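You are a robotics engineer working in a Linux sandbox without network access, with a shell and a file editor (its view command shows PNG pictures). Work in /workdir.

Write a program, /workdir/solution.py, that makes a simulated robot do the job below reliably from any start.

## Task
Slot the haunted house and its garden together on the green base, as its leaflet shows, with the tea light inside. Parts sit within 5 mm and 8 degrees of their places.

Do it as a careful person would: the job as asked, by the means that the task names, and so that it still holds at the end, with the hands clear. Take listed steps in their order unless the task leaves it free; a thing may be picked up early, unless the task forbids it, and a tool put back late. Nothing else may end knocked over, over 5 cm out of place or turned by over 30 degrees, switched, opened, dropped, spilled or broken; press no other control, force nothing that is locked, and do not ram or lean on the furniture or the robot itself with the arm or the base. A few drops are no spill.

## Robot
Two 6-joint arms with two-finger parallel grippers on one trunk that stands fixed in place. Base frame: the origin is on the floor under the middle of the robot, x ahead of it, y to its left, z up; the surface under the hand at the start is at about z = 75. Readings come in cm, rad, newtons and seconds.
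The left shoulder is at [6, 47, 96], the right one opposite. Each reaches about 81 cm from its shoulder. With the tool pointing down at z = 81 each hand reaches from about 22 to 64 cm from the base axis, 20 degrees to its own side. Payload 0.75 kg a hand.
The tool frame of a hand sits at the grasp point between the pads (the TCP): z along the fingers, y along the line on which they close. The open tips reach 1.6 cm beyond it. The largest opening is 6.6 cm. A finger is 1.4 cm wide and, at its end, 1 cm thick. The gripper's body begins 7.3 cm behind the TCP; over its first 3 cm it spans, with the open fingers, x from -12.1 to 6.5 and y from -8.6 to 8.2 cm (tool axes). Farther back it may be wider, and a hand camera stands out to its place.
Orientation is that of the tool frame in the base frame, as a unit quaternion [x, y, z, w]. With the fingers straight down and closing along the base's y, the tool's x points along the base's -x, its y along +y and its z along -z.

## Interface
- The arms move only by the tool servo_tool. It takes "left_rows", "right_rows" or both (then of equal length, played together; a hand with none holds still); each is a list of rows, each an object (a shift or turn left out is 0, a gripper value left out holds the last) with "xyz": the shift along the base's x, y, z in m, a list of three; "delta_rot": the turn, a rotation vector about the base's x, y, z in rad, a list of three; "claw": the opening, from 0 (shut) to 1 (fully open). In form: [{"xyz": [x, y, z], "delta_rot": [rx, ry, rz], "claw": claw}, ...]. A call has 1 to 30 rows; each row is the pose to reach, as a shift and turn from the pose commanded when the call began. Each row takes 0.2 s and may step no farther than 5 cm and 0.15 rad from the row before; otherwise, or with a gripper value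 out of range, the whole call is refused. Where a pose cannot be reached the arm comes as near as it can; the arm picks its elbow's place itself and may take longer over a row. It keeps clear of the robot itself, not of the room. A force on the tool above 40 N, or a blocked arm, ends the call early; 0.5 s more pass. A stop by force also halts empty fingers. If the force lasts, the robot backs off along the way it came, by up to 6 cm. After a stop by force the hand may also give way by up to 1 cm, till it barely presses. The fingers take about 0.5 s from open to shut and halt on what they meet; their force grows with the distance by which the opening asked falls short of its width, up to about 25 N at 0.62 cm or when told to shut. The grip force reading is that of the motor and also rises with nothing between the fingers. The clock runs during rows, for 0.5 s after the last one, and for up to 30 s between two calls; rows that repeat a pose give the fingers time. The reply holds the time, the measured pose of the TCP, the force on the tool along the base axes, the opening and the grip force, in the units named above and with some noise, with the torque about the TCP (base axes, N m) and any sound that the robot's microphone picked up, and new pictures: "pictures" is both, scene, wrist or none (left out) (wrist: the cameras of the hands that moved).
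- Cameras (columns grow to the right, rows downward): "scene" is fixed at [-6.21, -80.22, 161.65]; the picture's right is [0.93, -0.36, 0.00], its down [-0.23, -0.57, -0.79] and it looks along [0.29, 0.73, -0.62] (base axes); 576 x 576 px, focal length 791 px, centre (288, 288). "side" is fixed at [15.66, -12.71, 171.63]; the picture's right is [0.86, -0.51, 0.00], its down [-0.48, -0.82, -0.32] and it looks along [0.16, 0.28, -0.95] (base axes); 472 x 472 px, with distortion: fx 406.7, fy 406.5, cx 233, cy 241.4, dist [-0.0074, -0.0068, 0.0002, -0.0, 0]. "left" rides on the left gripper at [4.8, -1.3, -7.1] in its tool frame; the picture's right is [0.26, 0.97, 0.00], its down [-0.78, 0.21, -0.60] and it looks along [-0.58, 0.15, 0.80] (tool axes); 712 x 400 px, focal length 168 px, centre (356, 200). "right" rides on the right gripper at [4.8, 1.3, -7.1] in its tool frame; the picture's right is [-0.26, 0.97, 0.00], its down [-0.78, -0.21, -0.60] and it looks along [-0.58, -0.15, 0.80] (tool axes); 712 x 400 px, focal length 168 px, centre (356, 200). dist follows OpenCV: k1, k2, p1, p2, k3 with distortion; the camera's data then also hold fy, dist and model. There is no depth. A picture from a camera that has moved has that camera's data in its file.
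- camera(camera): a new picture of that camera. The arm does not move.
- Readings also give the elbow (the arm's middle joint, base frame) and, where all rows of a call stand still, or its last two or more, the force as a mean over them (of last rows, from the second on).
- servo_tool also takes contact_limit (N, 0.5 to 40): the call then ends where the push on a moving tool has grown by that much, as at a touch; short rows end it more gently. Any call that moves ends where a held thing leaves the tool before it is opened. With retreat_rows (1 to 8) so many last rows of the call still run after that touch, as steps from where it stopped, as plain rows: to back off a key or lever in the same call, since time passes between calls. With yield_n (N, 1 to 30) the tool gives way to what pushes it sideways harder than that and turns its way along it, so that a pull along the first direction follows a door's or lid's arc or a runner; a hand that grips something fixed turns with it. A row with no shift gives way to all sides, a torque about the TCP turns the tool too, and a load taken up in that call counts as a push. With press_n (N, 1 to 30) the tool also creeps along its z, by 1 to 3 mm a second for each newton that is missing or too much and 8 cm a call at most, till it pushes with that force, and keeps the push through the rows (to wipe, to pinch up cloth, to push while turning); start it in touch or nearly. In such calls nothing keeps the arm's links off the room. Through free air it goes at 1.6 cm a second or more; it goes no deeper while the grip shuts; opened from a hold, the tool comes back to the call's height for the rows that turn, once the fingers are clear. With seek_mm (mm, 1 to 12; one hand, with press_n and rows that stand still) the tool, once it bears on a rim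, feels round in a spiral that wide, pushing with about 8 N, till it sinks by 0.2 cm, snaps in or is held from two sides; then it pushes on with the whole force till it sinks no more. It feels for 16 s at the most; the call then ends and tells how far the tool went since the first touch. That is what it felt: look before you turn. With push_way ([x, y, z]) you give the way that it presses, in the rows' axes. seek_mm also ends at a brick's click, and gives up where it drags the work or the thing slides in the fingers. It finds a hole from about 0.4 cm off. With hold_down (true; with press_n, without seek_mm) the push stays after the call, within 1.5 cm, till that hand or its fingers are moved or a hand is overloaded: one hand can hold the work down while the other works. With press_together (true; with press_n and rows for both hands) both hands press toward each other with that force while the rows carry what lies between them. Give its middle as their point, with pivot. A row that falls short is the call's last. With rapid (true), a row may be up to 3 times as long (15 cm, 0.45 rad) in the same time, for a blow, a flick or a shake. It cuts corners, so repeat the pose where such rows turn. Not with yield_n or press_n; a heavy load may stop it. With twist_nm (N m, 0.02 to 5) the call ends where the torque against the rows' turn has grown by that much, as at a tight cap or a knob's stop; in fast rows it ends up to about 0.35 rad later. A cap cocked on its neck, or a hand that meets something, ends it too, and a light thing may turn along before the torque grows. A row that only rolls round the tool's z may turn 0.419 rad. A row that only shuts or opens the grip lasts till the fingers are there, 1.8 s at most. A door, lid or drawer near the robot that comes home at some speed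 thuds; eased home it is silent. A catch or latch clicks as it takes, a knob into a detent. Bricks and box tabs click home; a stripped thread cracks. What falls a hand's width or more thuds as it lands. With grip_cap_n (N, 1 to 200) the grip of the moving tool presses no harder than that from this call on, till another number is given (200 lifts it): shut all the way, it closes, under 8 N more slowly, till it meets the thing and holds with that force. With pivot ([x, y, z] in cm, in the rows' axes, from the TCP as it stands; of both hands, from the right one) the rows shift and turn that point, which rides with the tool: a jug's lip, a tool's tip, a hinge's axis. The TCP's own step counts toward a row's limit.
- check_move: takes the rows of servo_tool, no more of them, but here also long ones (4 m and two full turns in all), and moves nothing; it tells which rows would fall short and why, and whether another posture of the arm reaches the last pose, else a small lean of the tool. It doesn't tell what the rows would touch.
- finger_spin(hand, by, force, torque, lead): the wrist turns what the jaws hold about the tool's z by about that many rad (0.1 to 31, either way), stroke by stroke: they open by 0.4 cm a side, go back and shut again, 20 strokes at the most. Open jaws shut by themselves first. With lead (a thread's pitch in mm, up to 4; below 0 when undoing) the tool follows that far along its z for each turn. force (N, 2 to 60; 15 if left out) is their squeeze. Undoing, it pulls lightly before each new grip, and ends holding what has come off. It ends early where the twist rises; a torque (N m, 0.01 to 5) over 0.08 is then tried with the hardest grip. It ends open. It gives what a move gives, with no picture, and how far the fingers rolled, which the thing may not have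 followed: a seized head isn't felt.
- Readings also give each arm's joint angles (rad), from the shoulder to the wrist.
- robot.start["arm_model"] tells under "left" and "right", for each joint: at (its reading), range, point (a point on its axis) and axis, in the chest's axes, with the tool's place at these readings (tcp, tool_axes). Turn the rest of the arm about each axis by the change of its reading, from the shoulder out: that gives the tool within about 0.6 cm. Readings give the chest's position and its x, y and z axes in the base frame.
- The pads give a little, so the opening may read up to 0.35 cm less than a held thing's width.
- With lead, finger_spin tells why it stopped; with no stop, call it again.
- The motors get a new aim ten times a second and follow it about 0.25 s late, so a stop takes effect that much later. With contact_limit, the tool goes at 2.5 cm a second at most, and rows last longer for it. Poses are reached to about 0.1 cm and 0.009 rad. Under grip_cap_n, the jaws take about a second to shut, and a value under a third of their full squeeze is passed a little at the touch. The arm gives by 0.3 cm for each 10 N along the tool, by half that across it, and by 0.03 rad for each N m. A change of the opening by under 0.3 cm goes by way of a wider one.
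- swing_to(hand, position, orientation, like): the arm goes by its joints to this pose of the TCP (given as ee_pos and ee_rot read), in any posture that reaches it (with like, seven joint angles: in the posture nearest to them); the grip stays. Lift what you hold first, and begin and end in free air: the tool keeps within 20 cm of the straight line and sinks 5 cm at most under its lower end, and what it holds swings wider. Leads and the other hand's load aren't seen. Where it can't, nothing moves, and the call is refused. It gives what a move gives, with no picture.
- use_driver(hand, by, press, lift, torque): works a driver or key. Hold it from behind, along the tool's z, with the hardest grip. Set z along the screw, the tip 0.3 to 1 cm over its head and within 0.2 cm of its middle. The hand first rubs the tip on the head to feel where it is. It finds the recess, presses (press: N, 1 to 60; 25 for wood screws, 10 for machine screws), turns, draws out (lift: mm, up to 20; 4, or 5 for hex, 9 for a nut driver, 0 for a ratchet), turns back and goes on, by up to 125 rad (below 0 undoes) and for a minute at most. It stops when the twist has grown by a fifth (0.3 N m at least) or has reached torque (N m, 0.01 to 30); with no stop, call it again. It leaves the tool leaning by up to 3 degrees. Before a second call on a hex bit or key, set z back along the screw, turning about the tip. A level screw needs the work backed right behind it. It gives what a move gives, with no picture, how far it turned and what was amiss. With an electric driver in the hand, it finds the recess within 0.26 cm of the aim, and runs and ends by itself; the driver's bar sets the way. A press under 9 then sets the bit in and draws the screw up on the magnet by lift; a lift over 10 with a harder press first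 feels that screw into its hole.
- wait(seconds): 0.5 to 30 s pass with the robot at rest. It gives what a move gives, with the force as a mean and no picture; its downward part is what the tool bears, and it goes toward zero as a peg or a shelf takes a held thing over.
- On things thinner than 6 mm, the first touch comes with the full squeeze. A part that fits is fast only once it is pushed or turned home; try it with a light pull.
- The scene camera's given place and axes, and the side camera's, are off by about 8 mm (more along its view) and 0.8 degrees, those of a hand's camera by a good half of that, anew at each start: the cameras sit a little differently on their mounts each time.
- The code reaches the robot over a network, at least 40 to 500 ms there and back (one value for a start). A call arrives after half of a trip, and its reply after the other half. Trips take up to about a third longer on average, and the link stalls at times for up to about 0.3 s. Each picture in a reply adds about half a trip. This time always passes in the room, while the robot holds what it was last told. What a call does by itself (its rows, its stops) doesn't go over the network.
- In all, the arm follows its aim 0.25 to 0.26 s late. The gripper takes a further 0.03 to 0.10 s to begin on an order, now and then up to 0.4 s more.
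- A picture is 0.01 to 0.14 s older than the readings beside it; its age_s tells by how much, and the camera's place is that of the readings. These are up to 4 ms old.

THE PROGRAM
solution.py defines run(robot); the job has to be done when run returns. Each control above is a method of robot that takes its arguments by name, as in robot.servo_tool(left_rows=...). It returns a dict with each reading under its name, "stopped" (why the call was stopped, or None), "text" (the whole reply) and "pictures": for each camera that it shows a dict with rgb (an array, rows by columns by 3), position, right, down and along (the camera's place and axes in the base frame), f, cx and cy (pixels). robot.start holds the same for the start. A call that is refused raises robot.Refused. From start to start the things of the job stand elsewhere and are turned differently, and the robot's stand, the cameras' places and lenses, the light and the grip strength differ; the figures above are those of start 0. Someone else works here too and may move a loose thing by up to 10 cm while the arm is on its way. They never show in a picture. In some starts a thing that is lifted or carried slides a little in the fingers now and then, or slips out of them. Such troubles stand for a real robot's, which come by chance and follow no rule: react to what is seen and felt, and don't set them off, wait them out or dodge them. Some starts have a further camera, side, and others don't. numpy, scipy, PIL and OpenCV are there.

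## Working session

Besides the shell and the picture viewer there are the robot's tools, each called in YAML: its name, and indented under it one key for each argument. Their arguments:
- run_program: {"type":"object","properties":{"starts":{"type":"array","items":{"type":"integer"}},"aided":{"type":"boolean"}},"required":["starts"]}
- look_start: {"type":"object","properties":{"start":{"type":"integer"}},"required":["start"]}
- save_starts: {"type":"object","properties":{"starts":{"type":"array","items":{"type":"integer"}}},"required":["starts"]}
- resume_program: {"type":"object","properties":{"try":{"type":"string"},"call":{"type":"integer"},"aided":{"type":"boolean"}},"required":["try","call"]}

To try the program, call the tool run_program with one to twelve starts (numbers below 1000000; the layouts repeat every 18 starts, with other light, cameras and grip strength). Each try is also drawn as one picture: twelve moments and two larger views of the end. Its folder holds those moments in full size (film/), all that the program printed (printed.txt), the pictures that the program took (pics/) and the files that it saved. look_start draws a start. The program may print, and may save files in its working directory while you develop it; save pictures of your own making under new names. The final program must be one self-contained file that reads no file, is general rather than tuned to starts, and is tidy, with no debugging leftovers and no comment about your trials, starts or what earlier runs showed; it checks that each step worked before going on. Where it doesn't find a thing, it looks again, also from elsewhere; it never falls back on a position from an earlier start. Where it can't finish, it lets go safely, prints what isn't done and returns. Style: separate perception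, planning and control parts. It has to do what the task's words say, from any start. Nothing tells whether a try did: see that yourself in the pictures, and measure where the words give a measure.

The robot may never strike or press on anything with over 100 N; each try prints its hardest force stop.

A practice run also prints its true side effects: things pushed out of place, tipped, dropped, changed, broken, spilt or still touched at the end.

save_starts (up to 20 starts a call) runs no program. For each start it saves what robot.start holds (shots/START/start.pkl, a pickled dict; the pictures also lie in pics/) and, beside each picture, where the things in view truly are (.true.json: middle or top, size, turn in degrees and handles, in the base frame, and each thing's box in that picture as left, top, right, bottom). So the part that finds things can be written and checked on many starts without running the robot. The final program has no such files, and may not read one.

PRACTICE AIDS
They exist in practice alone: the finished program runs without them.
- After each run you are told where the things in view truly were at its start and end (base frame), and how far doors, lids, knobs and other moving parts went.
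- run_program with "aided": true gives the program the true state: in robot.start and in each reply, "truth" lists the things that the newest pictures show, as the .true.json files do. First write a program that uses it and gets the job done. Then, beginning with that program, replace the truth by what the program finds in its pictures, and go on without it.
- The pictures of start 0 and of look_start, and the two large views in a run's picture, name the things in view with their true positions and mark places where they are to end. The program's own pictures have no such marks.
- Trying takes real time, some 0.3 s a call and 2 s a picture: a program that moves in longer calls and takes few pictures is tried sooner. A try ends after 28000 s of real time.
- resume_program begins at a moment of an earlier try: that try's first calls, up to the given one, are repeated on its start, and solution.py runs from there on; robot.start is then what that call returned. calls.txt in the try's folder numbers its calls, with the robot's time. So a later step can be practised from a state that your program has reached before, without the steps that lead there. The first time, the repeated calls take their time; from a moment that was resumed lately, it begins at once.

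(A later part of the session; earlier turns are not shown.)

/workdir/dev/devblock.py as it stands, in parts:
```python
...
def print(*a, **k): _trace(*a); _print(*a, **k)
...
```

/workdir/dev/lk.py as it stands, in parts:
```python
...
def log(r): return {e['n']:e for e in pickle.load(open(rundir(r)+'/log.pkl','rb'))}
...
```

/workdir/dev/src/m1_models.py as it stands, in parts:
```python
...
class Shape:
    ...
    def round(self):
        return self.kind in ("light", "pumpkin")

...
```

View /workdir/dev/a.png

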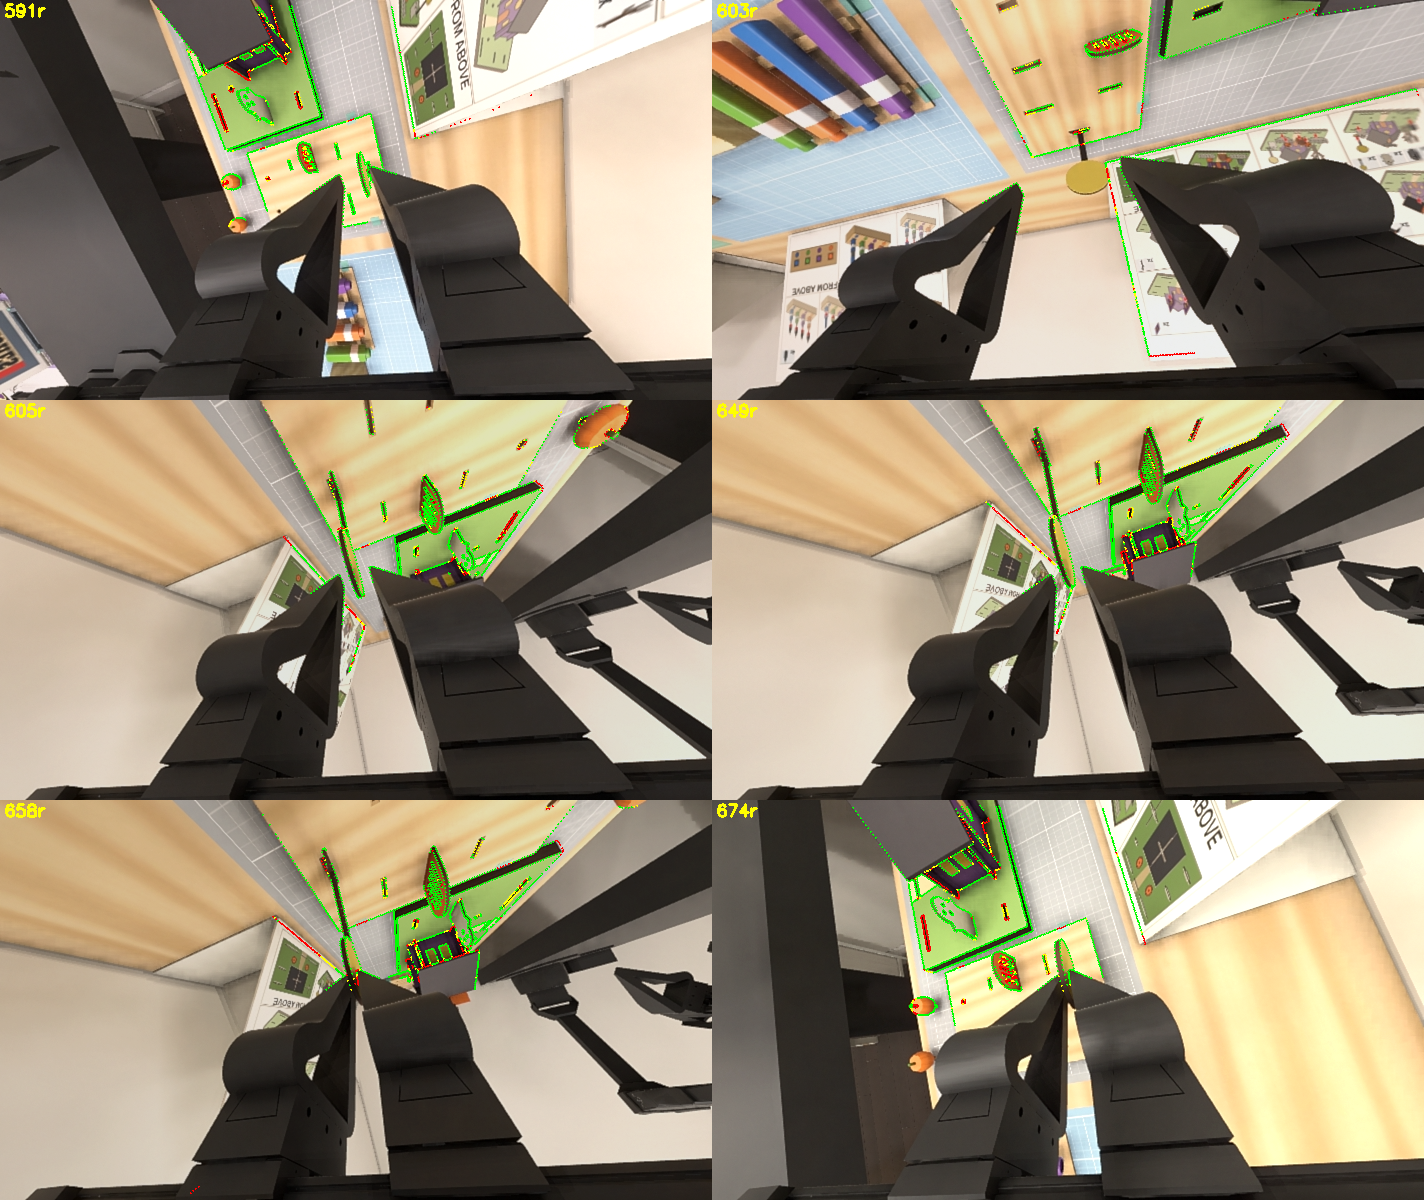

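```bash
cd /workdir; cat > dev/q1.py <<'E'
import sys;sys.path.insert(0,'dev')
from lk import *
L=log(sys.argv[1]);side=sys.argv[2]
for n in range(int(sys.argv[3]),int(sys.argv[4])+1):
    e=L.get(n)
    if e is None: continue
    if n==int(sys.argv[3]) and len(sys.argv)>5: print(e.keys())
    r=e.get('reply',e)
    rows=e.get('args',{}).get(side+'_rows') if 'args' in e else None
    print(n,r.get('time_s'),r.get(side+'_ee_pos'),'F',r.get(side+'_wrist_force'),'T',r.get(side+'_wrist_torque'),'gap',r.get(side+'_finger_gap'),r.get(side+'_gripper_force'),len(rows) if rows else None,np.round(np.array(rows[-1]['xyz'])*100,2) if rows else '',(r.get('stopped') or '')[:70])
E
python3 dev/q1.py 16.52 right 592 612 k; python3 dev/q1.py 16.52 right 654 660; python3 dev/q1.py 16.52 right 670 680; cat dev/devblock.py | head -60
```

```text
dict_keys(['n', 'name', 'args', 'stopped', 'text', 'time_s', 'left_ee_pos', 'left_ee_rot', 'left_wrist_force', 'left_wrist_torque', 'left_finger_gap', 'left_gripper_force', 'left_joint angles', 'left_elbow', 'right_ee_pos', 'right_ee_rot', 'right_wrist_force', 'right_wrist_torque', 'right_finger_gap', 'right_gripper_force', 'right_joint angles', 'right_elbow', "right joints allow a turn about the tool's z of", 'chest position', 'chest axes'])
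592 1154.6 [58.49, -15.33, 89.01] F [11.5, 4.7, -1.5] T [-0.03, 0.05, -0.03] gap 1.85 0.0 6 [-0.13 -0.19 -4.47] 
593 1155.6 [58.6, -15.41, 90.37] F [8.0, 3.3, -0.9] T [-0.11, 0.02, 0.01] gap 1.85 0.2 2 [ 0.13 -0.    1.29] 
594 1158.3 [58.78, -15.56, 87.37] F [3.0, 1.7, 1.7] T [-0.03, 0.07, -0.03] gap 1.85 0.1 7 [-0.03 -0.07 -4.63] 
595 1159.1 [58.77, -15.55, 87.35] F [0.5, -0.1, 1.6] T [-0.08, 0.02, -0.06] gap 1.85 0.0 1 [-0.03  0.09 -0.13] 
596 1159.9 [58.72, -15.34, 87.18] F [2.1, 0.6, 2.0] T [-0.06, 0.08, -0.02] gap 1.85 0.2 1 [-0.03  0.06 -0.15] 
597 1161.1 [58.75, -15.4, 87.11] F [0.1, 1.4, 2.8] T [-0.03, 0.16, -0.18] gap 0.26 32.9 2 [0 0 0] 
598 1162.5 [58.47, -15.51, 87.26] F [-3.3, 2.5, -20.1] T [0.21, -0.24, -0.3] gap 0.27 32.9 4 [0.33 0.07 3.53] 
599 1164.5 [58.9, -15.75, 92.82] F [6.4, 2.0, 1.3] T [-0.04, 0.05, -0.02] gap 0.03 25.8 4 [-0.18 -0.04  4.  ] stopped in row 4 (right hand): the held thing left the tool; the comma
600 1165.9 [57.88, -22.39, 92.08] F [9.3, 2.4, 0.0] T [-0.05, 0.03, 0.0] gap 6.56 0.0 2 [-1.16 -6.38  0.01] 
601 1166.7 [57.87, -22.39, 92.1] F [5.8, 1.0, -0.5] T [-0.04, 0.04, -0.02] gap 6.56 0.1 1 [0 0 0] 
602 1171.2 [53.16, -16.0, 91.77] F [5.5, 2.6, -0.1] T [0.07, 0.03, -0.09] gap 6.56 0.0 16 [-4.71  6.5  -0.18] 
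603 1172.0 [53.16, -16.0, 91.79] F [5.6, 3.3, -0.8] T [0.07, 0.03, -0.05] gap 6.56 0.0 1 [0 0 0] 
604 1180.6 [58.82, -15.29, 89.14] F [4.9, 1.4, 0.9] T [-0.1, 0.03, 0.0] gap 1.89 0.1 17 [ 5.87  0.34 -3.73] 
605 1181.4 [58.73, -15.28, 88.99] F [1.3, 0.5, 1.8] T [-0.04, -0.03, -0.07] gap 1.89 0.1 1 [0 0 0] 
606 1183.5 [58.75, -15.21, 91.08] F [10.9, 4.3, -0.3] T [0.03, 0.09, 0.0] gap 1.89 0.1 3 [-0.21  0.45  3.27] 
607 1184.3 [58.75, -15.19, 90.96] F [5.3, 1.8, -1.4] T [0.0, 0.0, -0.01] gap 1.89 0.0 1 [-0.07 -0.05 -0.41] 
608 1187.1 [58.61, -15.22, 87.7] F [0.7, 0.4, 1.6] T [-0.06, 0.09, 0.02] gap 1.89 0.2 7 [ 0.15 -0.51 -4.83] 
609 1188.3 [58.7, -15.18, 87.64] F [1.4, 1.0, 2.0] T [0.03, -0.23, 0.02] gap 0.29 33.4 2 [0 0 0] 
610 1189.7 [58.62, -15.26, 87.65] F [2.3, 2.9, -16.1] T [0.21, -0.66, -0.06] gap 0.3 33.5 4 [0.32 0.07 3.53] 
611 1191.7 [58.88, -15.41, 92.5] F [6.9, 1.7, 1.6] T [-0.03, 0.07, 0.0] gap 0.0 26.3 5 [-0.17 -0.04  4.  ] stopped in row 5 (right hand): the held thing left the tool; the comma
612 1193.4 [60.05, -24.22, 90.98] F [9.3, 1.8, -0.4] T [-0.06, 0.03, 0.01] gap 6.59 0.0 4 [ 1.34 -8.91 -0.85] 
654 1277.4 [59.39, -16.13, 87.6] F [-0.4, 0.0, 1.5] T [-0.07, 0.05, -0.01] gap 1.86 0.0 1 [ 0.21 -0.17  0.18] 
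655 1278.7 [59.37, -16.14, 87.6] F [-1.6, 1.4, 1.8] T [-0.09, -0.09, 0.1] gap 0.24 32.9 2 [0 0 0] 
656 1280.1 [59.14, -16.24, 87.65] F [-5.6, 1.8, -10.3] T [0.14, -0.33, -0.28] gap 0.24 33.3 4 [0.39 0.08 3.5 ] 
657 1281.7 [59.1, -16.43, 88.44] F [11.5, 8.7, -26.4] T [0.13, -0.71, -0.24] gap 0.3 32.8 5 [-0.2  -0.01  4.03] 
658 1282.5 [59.17, -16.53, 88.57] F [17.2, 7.8, -26.0] T [0.09, -0.34, 0.2] gap 0.26 33.0 1 [0 0 0] 
659 1285.1 [58.97, -15.14, 88.53] F [-2.7, 0.8, -2.0] T [-0.14, -0.24, 0.39] gap 0.36 33.1 6 [-8.39 14.49  3.6 ] stopped in row 6 (right hand): the arm was blocked; the commanded pose
660 1286.8 [59.33, -15.55, 92.09] F [1.1, 0.3, -2.0] T [-0.09, -0.03, 0.03] gap 0.0 25.6 5 [-0.02  0.03  4.98] 
670 1314.6 [59.18, -15.83, 87.35] F [0.5, -0.1, 1.5] T [-0.05, 0.09, -0.01] gap 1.86 0.0 1 [ 0.09 -0.02 -0.33] 
671 1315.8 [59.32, -15.91, 87.01] F [-0.5, -0.3, 1.1] T [-0.07, -0.05, 0.04] gap 0.23 33.2 2 [0 0 0] 
672 1317.2 [59.09, -15.85, 87.16] F [4.0, 3.1, -13.5] T [0.27, -0.47, -0.09] gap 0.23 33.2 4 [0.32 0.1  3.51] 
673 1318.8 [58.95, -16.26, 87.91] F [9.5, 5.7, -26.9] T [0.05, -0.61, -0.23] gap 0.32 33.7 4 [-0.21 -0.02  4.01] 
674 1319.6 [58.87, -16.3, 87.99] F [9.9, 4.2, -27.1] T [0.17, -0.64, -0.2] gap 0.26 33.1 1 [0 0 0] 
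675 1322.2 [58.95, -14.15, 87.88] F [0.4, 3.0, -6.1] T [0.29, -0.2, 0.46] gap 0.37 33.2 6 [-7.87 13.1   3.26] stopped in row 6 (right hand): the arm was blocked; the commanded pose
676 1323.6 [58.82, -15.0, 88.41] F [7.5, 5.4, -22.1] T [0.12, -0.51, 0.14] gap 0.35 33.0 4 [-0.03  0.04  4.98] 
677 1324.4 [58.95, -15.25, 88.53] F [8.7, 4.9, -21.2] T [0.16, -0.2, 0.52] gap 0.39 33.2 1 [0 0 0] 
678 1326.8 [59.21, -15.53, 88.48] F [5.9, 3.3, -3.6] T [0.18, 0.22, 0.67] gap 0.42 33.1 4 [-0.34 -0.1  -3.61] stopped in row 1 (right hand): the force on the tool changed by as muc
679 1328.1 [59.2, -15.51, 88.54] F [-1.0, 0.1, -0.6] T [0.03, 0.01, 0.08] gap 1.16 2.4 2 [0 0 0] 
680 1329.7 [59.15, -15.72, 93.09] F [0.9, -0.6, -3.3] T [0.02, -0.1, -0.02] gap 1.12 0.0 5 [-0.1   0.01  5.97] 


# ---- development hooks ----
import os, pickle, time, json, traceback
np.set_printoptions(precision=2, suppress=True, linewidth=200)
_CFG = json.load(open('/workdir/dev/cfg.json'))
_S = dict(n=0, t=0, log=[], looks=[], truth=None, cpu=0)
_print = print
def _trace(*a):
    with open('trace.txt', 'a') as o: _print(*a, file=o)
def print(*a, **k): _trace(*a); _print(*a, **k)
def say(*a): _trace(f"[{_S['n']} {_S['t']:.0f}s]", *a)
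class _Robot:
    def __init__(s, robot): s.r = robot; s.start = robot.start; s.Refused = robot.Refused
    def __getattr__(s, name):
        def call(**k):
            rep = getattr(s.r, name)(**k); _S['n'] += 1; _S['t'] = rep.get('time_s', _S['t'])
            if rep.get('truth'): _S['truth'] = rep['truth']
            _S['log'].append(dict(n=_S['n'], name=name, args=k, **{a: b for a, b in rep.items() if a != 'pictures'}))
            if rep.get('stopped'): say('   STOP', str(rep['stopped'])[:110])
            t = rep.get('text', '')
            for line in t.split('\n'):
                if 'sound' in line.lower() or 'short' in line.lower() or 'heard' in line.lower(): say('   TEXT', line[:200])
            return rep
        return call
def _snap(w):
    return {k: copy.copy(v) for k, v in w.__dict__.items() if k != 'chains'}
_track0 = track
def track(world, view, name):
    r = _track0(world, view, name)
    view.__dict__.setdefault('seen', {})[name] = (round(float(r.amount)), round(float(r.share), 2))
    return r
_best0 = track_best
def track_best(world, views, name, *a):
    r = _best0(world, views, name, *a)
    for v, s in zip(views, r): v.__dict__.setdefault('seen', {})[name] = (round(float(s.amount)), round(float(s.share), 2))
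    return r
_pictures0 = Arms.pictures
def _pictures(self, sides):
    views = _pictures0(self, sides)
    _S['looks'].append(dict(n=_S['n'], before=_snap(self.world), views=[(v.side, cv2.imencode('.png', self.reply['pictures'][v.side]['rgb'])[1]) for v in views], truth=self.reply.get('truth')))
    return views
Arms.pictures = _pictures
def _rel(T): return f"{T[:3,3]} {np.degrees(to_twist(T)[3:])}"
def _logged(f, held):
    def g(self, *a, **k):
        _S['depth'] = _S.get('depth', 0) + 1
        try: r = f(self, *a, **k)
        finally: _S['depth'] -= 1
        if _S['depth'] or not _S['looks']: return r
        w = self.world; L = _S['looks'][-1]; focus = a[0] if held else k.get('focus')
        L.update(after=_snap(w), focus=focus, seen=[dict(v.seen) for v in self.views])
        with open('looks.pkl', 'ab') as o: pickle.dump(L, o)
        _S['looks'].clear()
        msg = ' | '.join(f"{v.side[0]}: base {v.seen.get('base')}" + (f" F {v.seen.get(focus)}" if focus else '') for v in self.views)
        if focus and focus in w.local:
            msg += f"  in base {_rel(w.within(focus, 'base'))}"
            if w.parent[focus] in SIDES: msg += f" tip {pinch_frame(w, focus)[:3,3]} lean {angle_between(w.local[focus][:3,2], -UP):.0f} {r}"
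        bad = [(v.side[0], n, s) for v in self.views for n, s in v.seen.items() if s[0] > 35 and s[1] < 0.35 and n != focus]
        say('   look', msg, bad or '')
```

```bash
cd /workdir; sed -n 181,282p runs/016_start56/trace.txt | cut -c1-230
```

```text
[221 533s] ===== roof 
[221 533s] take roof left lean 9 pinch [0.   0.   0.74] at [54.97 15.31 79.9 ] tilt 0 -> base True
[223 539s]    look l: base (134, 0.87) F (194, 0.87)  in base [16.86  2.5   3.45] [  0.03  -0.08 -95.89] 
[224 541s]     settle 1 calls -> 0.7 [-0.26  0.09 -0.06] [ 0.12 -0.29 -0.26]
[225 543s]     line True asked [ 0.24  0.09 -1.96] got [ 0.33  0.08 -1.84] force [1.6, -1.7, 2.7] gap 1.9
[226 544s]    look l: base (131, 0.84) F (249, 0.88)  in base [16.91  2.5   3.45] [  0.02  -0.08 -95.69] 
[226 544s]     settle 0 calls -> 0.7 [ 0.12 -0.04  0.11] [-0.25  0.08 -0.16]
[227 546s]   grip -> 0.00 gap 0.23 force 32.9
[230 550s]    look l: base (156, 0.87) F (200, 0.89)  in base [16.79  2.62  5.6 ] [  0.28  -0.05 -95.98] tip [0.02 0.1  1.91] lean 9 True 
[230 550s] put roof left base True [ 3.  -0.  10.4]
[231 554s]    STOP stopped in row 10 (left hand): the held thing left the tool; the commanded pose is now the measured one
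[231 554s]    TEXT heard: thud
roof: the arm did not get through
[231 554s] search ('roof', array([41.54, 10.85, 76.5 ]))
[233 557s]    look l: base (341, 0.77) 
[235 562s]    look l: base (392, 0.82) 
[235 562s]    find roof 2 True None [50.01 14.32 79.9 ] [  0.02  -0.03 102.64] tilt 0 4.8s
[235 562s] take roof left lean 9 pinch [0.   0.   0.74] at [50.01 14.32 79.9 ] tilt 0 -> base True
[237 574s]    look l: base (197, 0.79) F (190, 0.23)  in base [11.87  2.04  3.47] [-0.   -0.09 96.44] 
[237 574s]    find roof 1 False  3.3s
roof: it is not where it was
[238 580s] search ('roof', array([50.01, 14.32, 78.55]))
[240 583s]    look l: base (143, 0.78) 
[242 589s]    find roof 1 False  1.9s
[242 589s]    look l: base (272, 0.67) [('l', 'roof', (82, 0.11))]
[242 589s]    find roof 2 False  4.5s
[244 599s]    look l: base (246, 0.65) 
[244 599s] park right
[247 608s]    find roof 1 False  2.4s
[247 608s]    look l: base (261, 0.77) 
[247 608s]    find roof 2 False  5.1s
[249 620s]    look l: base (274, 0.67) [('l', 'roof', (50, 0.25))]
[251 625s]    find roof 1 False  1.7s
[251 625s]    look l: base (197, 0.73) [('l', 'roof', (89, 0.14)), ('l', 'first side wall', (39, 0.29))]
[251 625s]    find roof 2 False  3.7s
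[254 640s]    find roof 1 False  2.4s
[254 640s]    look r: base (209, 0.82) [('r', 'roof', (104, 0.13))]
[257 651s]    look r: base (332, 0.84) 
[257 651s]    find roof 2 True None [51.1  16.33 79.9 ] [  -0.03   -0.02 -103.14] tilt 0 5.3s
[259 661s]    find roof 1 False  2.3s
[259 661s]    look l: base (283, 0.63) [('l', 'roof', (118, 0.13))]
[261 669s]    find roof 1 False  2.1s
[261 669s]    look l: base (214, 0.74) [('l', 'leaflet', (116, 0.06))]
[261 669s]    find roof 2 False  4.7s
[261 669s]    find roof 2 False  5.6s
[263 687s]    look l: base (296, 0.77) [('l', 'roof', (88, 0.15))]
[265 692s]    look l: base (520, 0.8) 
[265 692s]    find roof 2 False  3.4s
[267 701s]    look l: base (46, 0.92) 
[269 706s]    look l: base (183, 0.85) 
[269 706s]    find roof 2 False  2.4s
[271 712s]    look r: base (219, 0.76) 
[273 717s]    look r: base (135, 0.87) 
[273 717s]    find roof 2 False  3.4s
[275 725s]    look r: base (215, 0.88) 
[277 730s]    look r: base (0, 0.0) 
[277 730s]    find roof 2 False  3.4s
[279 737s]    look r: base (130, 0.84) 
[281 743s]    look r: base (52, 0.84) 
[281 743s]    find roof 2 False  4.3s
[281 743s] search ('roof',)
[283 753s]    find roof 1 False  2.4s
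[283 753s]    look l: base (225, 0.74) [('l', 'leaflet', (38, 0.0)), ('l', 'roof', (136, 0.15))]
[285 760s]    find roof 1 False  2.6s
[285 760s]    look l: base (304, 0.65) [('l', 'roof', (144, 0.08))]
[285 760s]    find roof 2 False  6.1s
[287 774s]    look r: base (184, 0.77) 
[289 779s]    look r: base (233, 0.81) [('r', 'roof', (101, 0.3))]
[289 779s]    find roof 2 False  4.8s
[291 789s]    look r: base (6, 0.82) 
[293 794s]    look r: base (38, 0.7) 
[293 794s]    find roof 2 True None [50.61 16.72 79.97] [ -0.06   0.01 -98.93] tilt 0 4.2s
[295 802s]    find roof 1 False  2.7s
[295 802s]    look l: base (276, 0.64) [('l', 'roof', (97, 0.16))]
[297 810s]    find roof 1 False  1.5s
[297 810s]    look l: base (227, 0.7) 
[297 810s]    find roof 2 False  3.9s
[297 810s]    find roof 2 False  3.4s
[297 810s] park left
[300 829s]    find roof 1 True None [50.89 15.88 79.9 ] [-0.01  0.02 77.94] tilt 0 1.8s
[300 829s]    look r: base (184, 0.8) [('r', 'roof', (79, 0.21))]
[303 840s]    look r: base (340, 0.84) 
[303 840s]    find roof 2 False  3.9s
[305 849s]    look r: base (179, 0.75) 
[307 853s]    look r: base (58, 0.88) 
[307 853s]    find roof 2 False  3.8s
[309 862s]    find roof 1 False  2.4s
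[309 862s]    look l: base (146, 0.73) [('l', 'roof', (207, 0.16))]
[311 869s]    find roof 1 False  1.7s
[311 869s]    look l: base (193, 0.75) [('l', 'roof', (78, 0.13))]
[311 869s]    find roof 2 False  5.6s
[313 882s]    find roof 1 False  2.0s
[313 882s]    look l: base (309, 0.75) [('l', 'roof', (152, 0.13))]
[315 890s]    look l: base (375, 0.73) 
[315 890s]    find roof 2 False  4.2s
[317 899s]    find roof 1 False  2.4s
[317 899s]    look l: base (204, 0.74) [('l', 'roof', (149, 0.13))]
[319 907s]    look l: base (175, 0.78) [('l', 'roof', (41, 0.17))]
[319 907s]    find roof 2 False  5.1s
roof: it was not found
[319 907s] ===== forked tree 
[319 907s] take forked tree right lean 9 pinch [ 0.   -1.75  6.3 ] at [49.83 -9.65 76.41] tilt 0 -> base False
```

View /workdir/runs/016_start56/film.png

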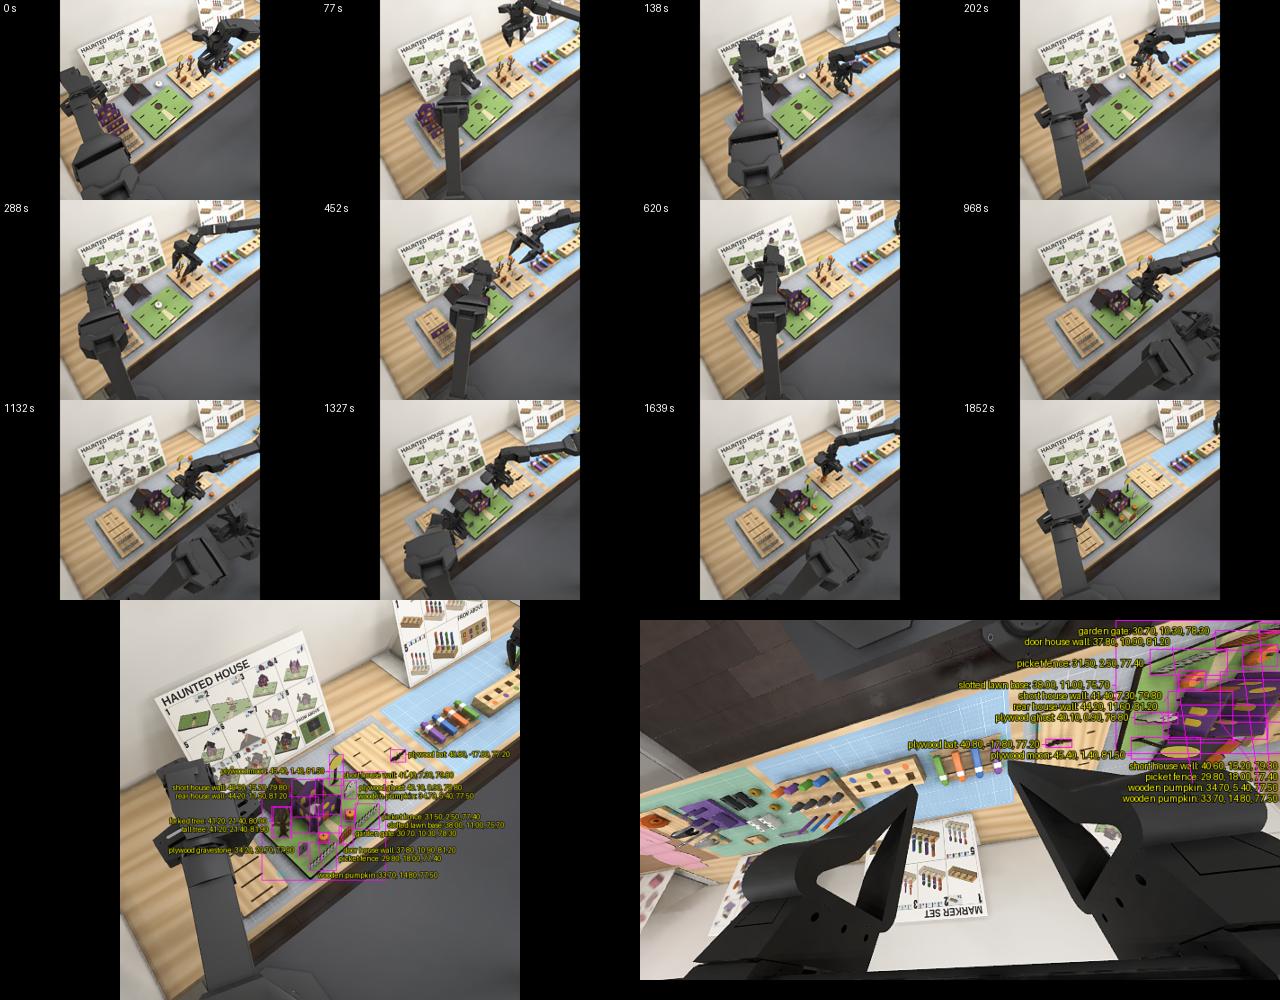

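```bash
cd /workdir; python3 dev/lk.py 16.56 235l,237l,242l,251l,257r,303r 3 both 2
```

```text
(no output)
```

View /workdir/dev/a.png

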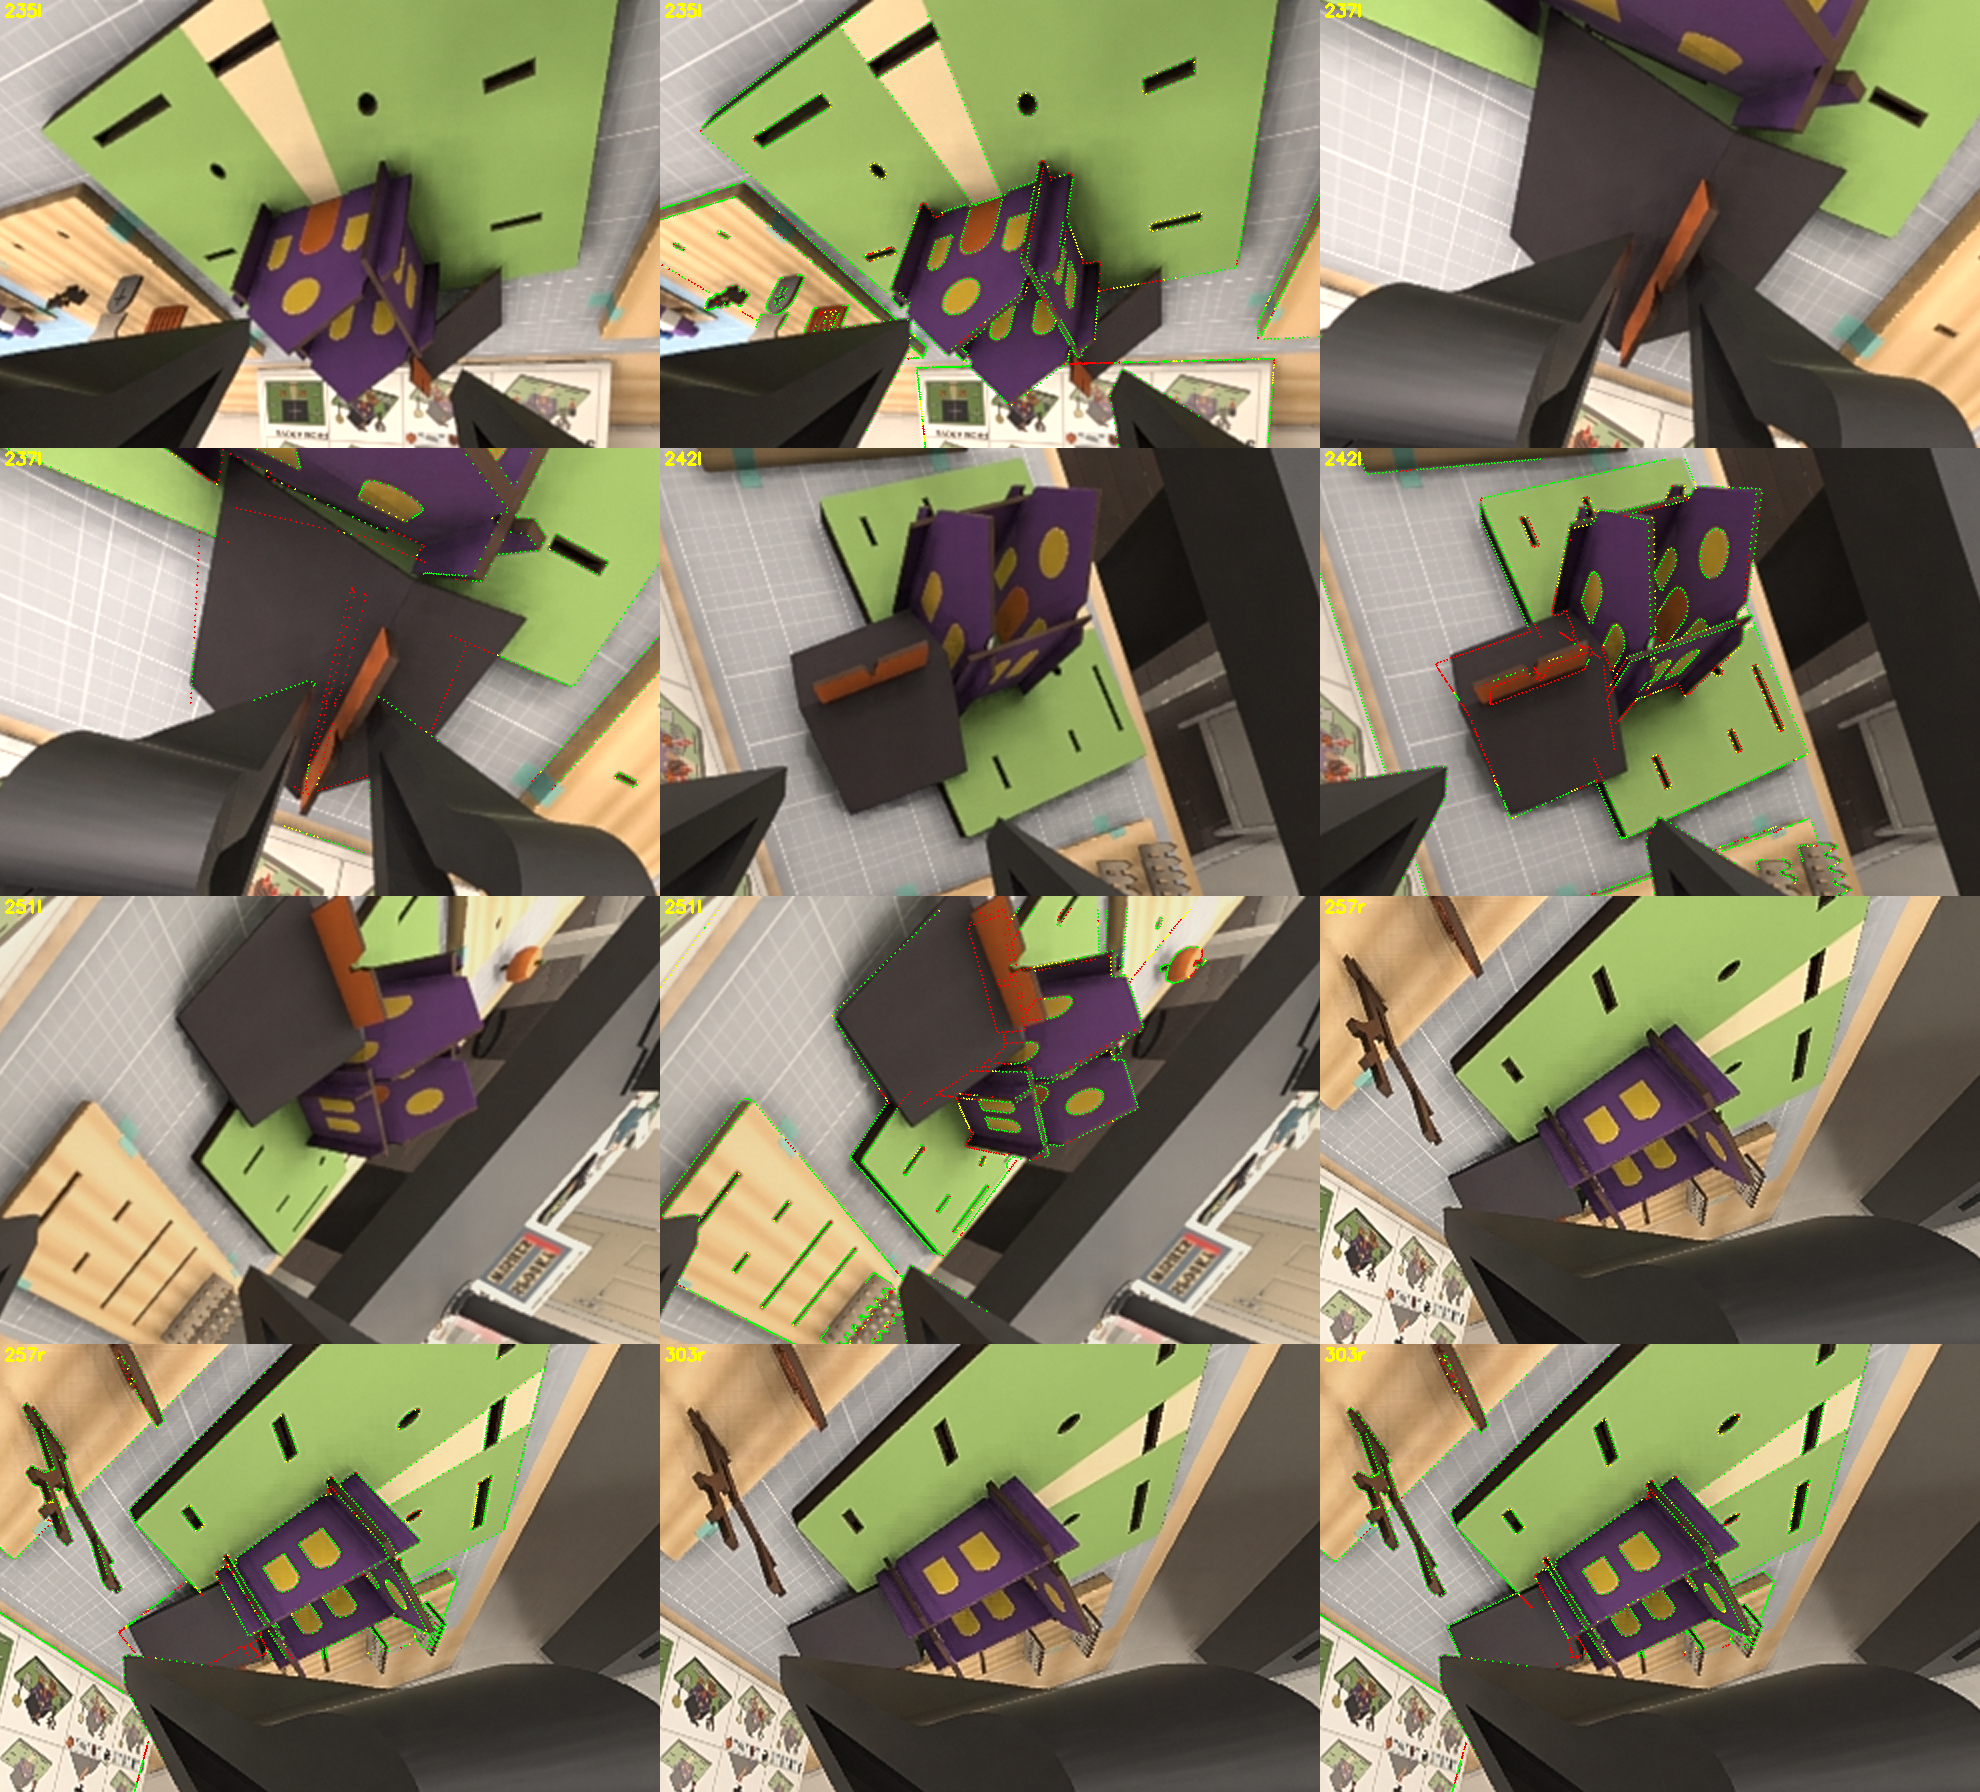

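```bash
cd /workdir; sed -n 40,112p runs/016_start68/trace.txt | cut -c1-230
```

```text
[40 160s]   survey -> base [41.23 11.4  76.46] [ 0.02  0.07 -0.41]
wall rack [46.75 34.43 76.46] [ 0.16 -0.05  0.56]
garden rack [ 49.81 -14.12  76.45] [-0.04 -0.06  0.55]
leaflet [66.13 10.36 74.94] [0.01 1.2  0.56]
roof [58.48  6.27 79.92] [  0.3   -0.   -94.39]
tea light [ 62.63 -22.55  75.07] [  0.11  -0.11 -16.77]
first pumpkin [ 32.69 -14.67  75.84] [ 14.52  47.95 -34.2 ]
second pumpkin [ 53.55 -24.94  75.89] [-0.25  0.55 -2.98]
{'left': array([-0.85,  0.35, -0.94,  1.8 ,  2.18,  1.05]), 'right': array([ 1.21, -0.01,  0.18, -3.54, -1.25,  1.02])}
[40 160s] ===== tea light 
tea light: no grip was found for it
[40 160s] search ('tea light', array([ 62.62, -22.55,  76.97]))
[42 185s]    look r: base (50, 0.88) 
[44 190s]    look r: base (132, 0.8) 
[44 190s]    find tea light 2 True None [ 62.65 -22.45  75.01] [ 0.04 -0.03 -1.56] tilt 0 1.4s
tea light: no grip was found for it
[44 190s] search ('tea light', array([ 62.65, -22.45,  76.91]))
[46 196s]    look r: base (118, 0.81) 
[48 201s]    look r: base (55, 0.9) 
[48 201s]    find tea light 2 True None [ 62.67 -22.4   74.97] [ 0.08 -0.08 -4.22] tilt 0 1.4s
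[48 201s] take tea light right lean 36 pinch [ 0.   -0.29  1.2 ] at [ 62.67 -22.4   74.97] tilt 0 -> base False
[50 209s]    look r: base (0, 0.0) F (68, 0.86)  in base [ 21.66 -33.67  -1.42] [ 0.08 -0.17 -3.42] 
[51 212s]     settle 1 calls -> 0.4 [-0.16 -0.04 -0.08] [ 0.28  0.17 -0.18]
[52 214s]     line True asked [ 0.04  0.08 -3.04] got [ 0.03  0.05 -2.65] force [-2.5, -2.5, 5.1] gap 5.68
[53 215s]    look r: base (0, 0.0) F (67, 0.75)  in base [ 21.67 -33.68  -1.37] [ 0.1  -0.19 -2.66] 
[57 220s]     settle 4 calls -> inf [0.22 0.01 0.29] [-0.08  0.54 -0.17]
tea light: the fingers did not get round it
[58 222s] search ('tea light', array([ 62.6 , -22.38,  76.93]))
[60 226s]    look r: base (105, 0.81) 
[62 232s]    look r: base (0, 0.0) 
[62 232s]    find tea light 2 True None [ 62.66 -22.44  75.04] [ 0.19 -0.15 -5.1 ] tilt 0 1.5s
[62 232s] take tea light right lean 27 pinch [0.   0.23 1.15] at [ 62.66 -22.44  75.04] tilt 0 -> base False
[64 242s]    look r: base (58, 0.85) F (66, 0.92)  in base [ 21.63 -33.8   -1.39] [ 0.13 -0.17 -4.44] 
[65 244s]     settle 1 calls -> 0.4 [ 0.08 -0.01 -0.11] [-0.15  0.14  0.11]
[66 247s]     line True asked [-0.01  0.02 -3.11] got [-0.13  0.01 -2.79] force [0.7, 0.0, 2.8] gap 5.62
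[67 248s]    look r: base (0, 0.0) F (88, 0.91)  in base [ 21.64 -33.79  -1.39] [ 0.12 -0.15 -4.13] 
[71 253s]     settle 4 calls -> inf [-0.15  0.    0.4 ] [ 0.78 -0.79  0.19]
tea light: the fingers did not get round it
[72 255s] search ('tea light', array([ 62.57, -22.51,  76.93]))
[74 258s]    look r: base (40, 0.89) 
[76 264s]    look r: base (0, 0.0) 
[76 264s]    find tea light 2 True None [ 62.58 -22.49  75.01] [ 0.02 -0.01  2.99] tilt 0 1.2s
[76 264s] take tea light right lean 27 pinch [ 0.   -0.23  1.15] at [ 62.58 -22.49  75.01] tilt 0 -> base False
[78 275s]    look r: base (0, 0.0) F (61, 0.87)  in base [ 21.67 -33.71  -1.4 ] [-0.03 -0.03  3.56] 
[79 277s]     settle 1 calls -> 0.6 [-0.19  0.12  0.17] [ 1.07  0.99 -0.52]
[80 279s]     line True asked [-0.09  0.3  -3.29] got [-0.2   0.05 -2.87] force [-0.4, -3.2, 10.0] gap 5.67
[81 280s]    look r: base (0, 0.0) F (68, 0.82)  in base [ 21.69 -33.72  -1.38] [-0.   -0.06  2.8 ] 
[83 283s]     settle 2 calls -> inf [-0.09  0.03  0.51] [-0.34  1.24 -0.43]
tea light: the fingers did not get round it
[84 285s] search ('tea light', array([ 62.62, -22.45,  76.93]))
[86 288s]    look r: base (119, 0.81) 
[88 294s]    look r: base (0, 0.0) 
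[88 294s]    find tea light 2 True None [ 62.6  -22.46  75.01] [ 0.01 -0.03 -2.4 ] tilt 0 1.3s
tea light: no grip was found for it
[88 294s] search ('tea light', array([ 62.59, -22.46,  76.91]))
[90 303s]    look r: base (0, 0.0) 
[92 309s]    look r: base (0, 0.0) 
[92 309s]    find tea light 2 True None [ 62.53 -22.5   75.  ] [ 0.02 -0.01 -0.95] tilt 0 1.3s
tea light: no grip was found for it
[92 309s] search ('tea light', array([ 62.53, -22.5 ,  76.9 ]))
[94 317s]    look r: base (94, 0.88) 
[96 321s]    look r: base (110, 0.81) 
[96 321s]    find tea light 2 True None [ 62.6  -22.48  75.  ] [ 0.04 -0.02  1.77] tilt 0 1.2s
[96 321s] take tea light right lean 27 pinch [0.   0.23 1.15] at [ 62.6  -22.48  75.  ] tilt 0 -> base False
[99 334s]    look r: base (78, 0.84) F (67, 0.92)  in base [ 21.63 -33.79  -1.42] [-0.05 -0.    1.95] 
[100 336s]     settle 1 calls -> 0.6 [-0.02 -0.04 -0.06] [-1.91  1.97  0.24]
[101 339s]     line True asked [-0.12 -0.07 -3.23] got [-0.16 -0.13 -2.67] force [-0.3, -1.3, 8.0] gap 5.66
[102 340s]    look r: base (7, 0.81) F (88, 0.91)  in base [ 21.63 -33.76  -1.43] [-0.04  0.02  1.91] 
[104 342s]     settle 2 calls -> inf [-0.13 -0.07  0.58] [-0.07 -0.77 -0.12]
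tea light: the fingers did not get round it
[104 342s] ===== forked tree 
[104 342s] take forked tree right lean 9 pinch [0.   1.75 6.3 ] at [54.3  -9.82 76.47] tilt 0 -> base False
[107 353s]    look r: base (51, 0.85) F (78, 0.24)  in base [ 13.28 -21.17   0.04] [ 0.02 -0.15  0.96] 
```

```bash
cd /workdir; python3 dev/lk.py 16.68 44r,48r,53r,67r,81r,102r 2 full; grep -h "^tea light \[" runs/01[56]_*/trace.txt | head -30; for d in runs/016_start*; do echo $d $(grep -h "^garden rack \[" $d/trace.txt) $(grep -h "^tea light \[" $d/trace.txt| cut -c1-35); done
```

```text
tea light [46.21  5.74 75.06] [-0.03 -0.01 -6.3 ]
tea light [51.4   9.09 75.09] [-0.01 -0.01 -1.31]
tea light [57.6   0.96 75.07] [ 0.03 -0.04 -1.23]
tea light [45.39  0.8  75.06] [-0.03  0.01 -4.05]
tea light [ 53.77 -25.78  75.01] [-0.01  0.   -1.37]
tea light [ 52.37 -15.45  75.06] [ 0.06 -0.07  2.1 ]
tea light [ 55.04 -19.77  75.08] [-0.03 -0.03  0.43]
tea light [ 37.25 -20.76  75.04] [ 0.   -0.1  -1.22]
tea light [ 62.55 -22.46  75.03] [ 0.04 -0.09 -3.51]
tea light [55.33  4.23 75.05] [-0.05 -0.08 -4.61]
tea light [ 64.43 -21.71  75.04] [ 0.06 -0.02  5.91]
tea light [44.01  6.38 75.07] [-0.02 -0.04 -2.91]
tea light [46.04  1.76 75.02] [-0.08 -0.01 -1.35]
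tea light [52.8   2.34 75.12] [-0.06 -0.05 -4.6 ]
tea light [54.62 25.2  75.03] [ 0.01 -0.01  0.62]
tea light [50.72  3.66 75.07] [-0.06 -0.02 -3.78]
tea light [48.68 -0.14 75.08] [ 0.01 -0.04  5.18]
tea light [61.42  4.64 75.07] [-0.02 -0.06  0.99]
tea light [46.31  1.72 75.05] [-0.07  0.01 -2.74]
tea light [52.81  2.18 75.05] [-0.02 -0.03 -2.33]
tea light [45.5   0.68 75.08] [-0.01 -0.02 -2.46]
tea light [ 53.85 -25.69  75.06] [ 0.   -0.05 -5.18]
tea light [ 62.63 -22.55  75.07] [  0.11  -0.11 -16.77]
tea light [43.94  6.55 75.1 ] [-0.01 -0.06 -2.2 ]
runs/016_start36 garden rack [ 39.88 -13.6 76.44] [0.01 0.2 1.37] tea light [46.04 1.76 75.02] [-0.0
runs/016_start38 garden rack [ 45.27 -13.81 76.43] [-0.22 -0.09 0.47] tea light [52.8 2.34 75.12] [-0.0
runs/016_start43 garden rack [ 44.77 -14.04 76.44] [ 0.1 -0. -0.06] tea light [54.62 25.2 75.03] [ 0.0
runs/016_start48 garden rack [44.55 -9.05 76.44] [-0.03 0. -0.39] tea light [50.72 3.66 75.07] [-0.0
runs/016_start51 garden rack [ 39.69 -13.41 76.45] [-0.02 0.05 0.56] tea light [48.68 -0.14 75.08] [ 0.0
runs/016_start52 garden rack [ 49.47 -14.09 76.5 ] [-0.04 0.08 -0.02] tea light [61.42 4.64 75.07] [-0.0
runs/016_start54 garden rack [ 40.19 -13.68 76.42] [-0.07 0.1 1.47] tea light [46.31 1.72 75.05] [-0.0
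runs/016_start56 garden rack [ 45.25 -13.95 76.45] [-0.12 -0.05 0.46] tea light [52.81 2.18 75.05] [-0.0
runs/016_start62 garden rack [ 39.34 -13.86 76.47] [-0.07 -0.1 -0.02] tea light [45.5 0.68 75.08] [-0.0
runs/016_start63 garden rack [ 44.75 -13.84 76.45] [ 0.03 0.03 -0.02] tea light [ 53.85 -25.69 75.06] [
runs/016_start68 garden rack [ 49.81 -14.12 76.45] [-0.04 -0.06 0.55] tea light [ 62.63 -22.55 75.07] [
runs/016_start78 garden rack [34.35 -9.1 76.48] [-0.04 0.02 -0.29] tea light [43.94 6.55 75.1 ] [-0.0
```

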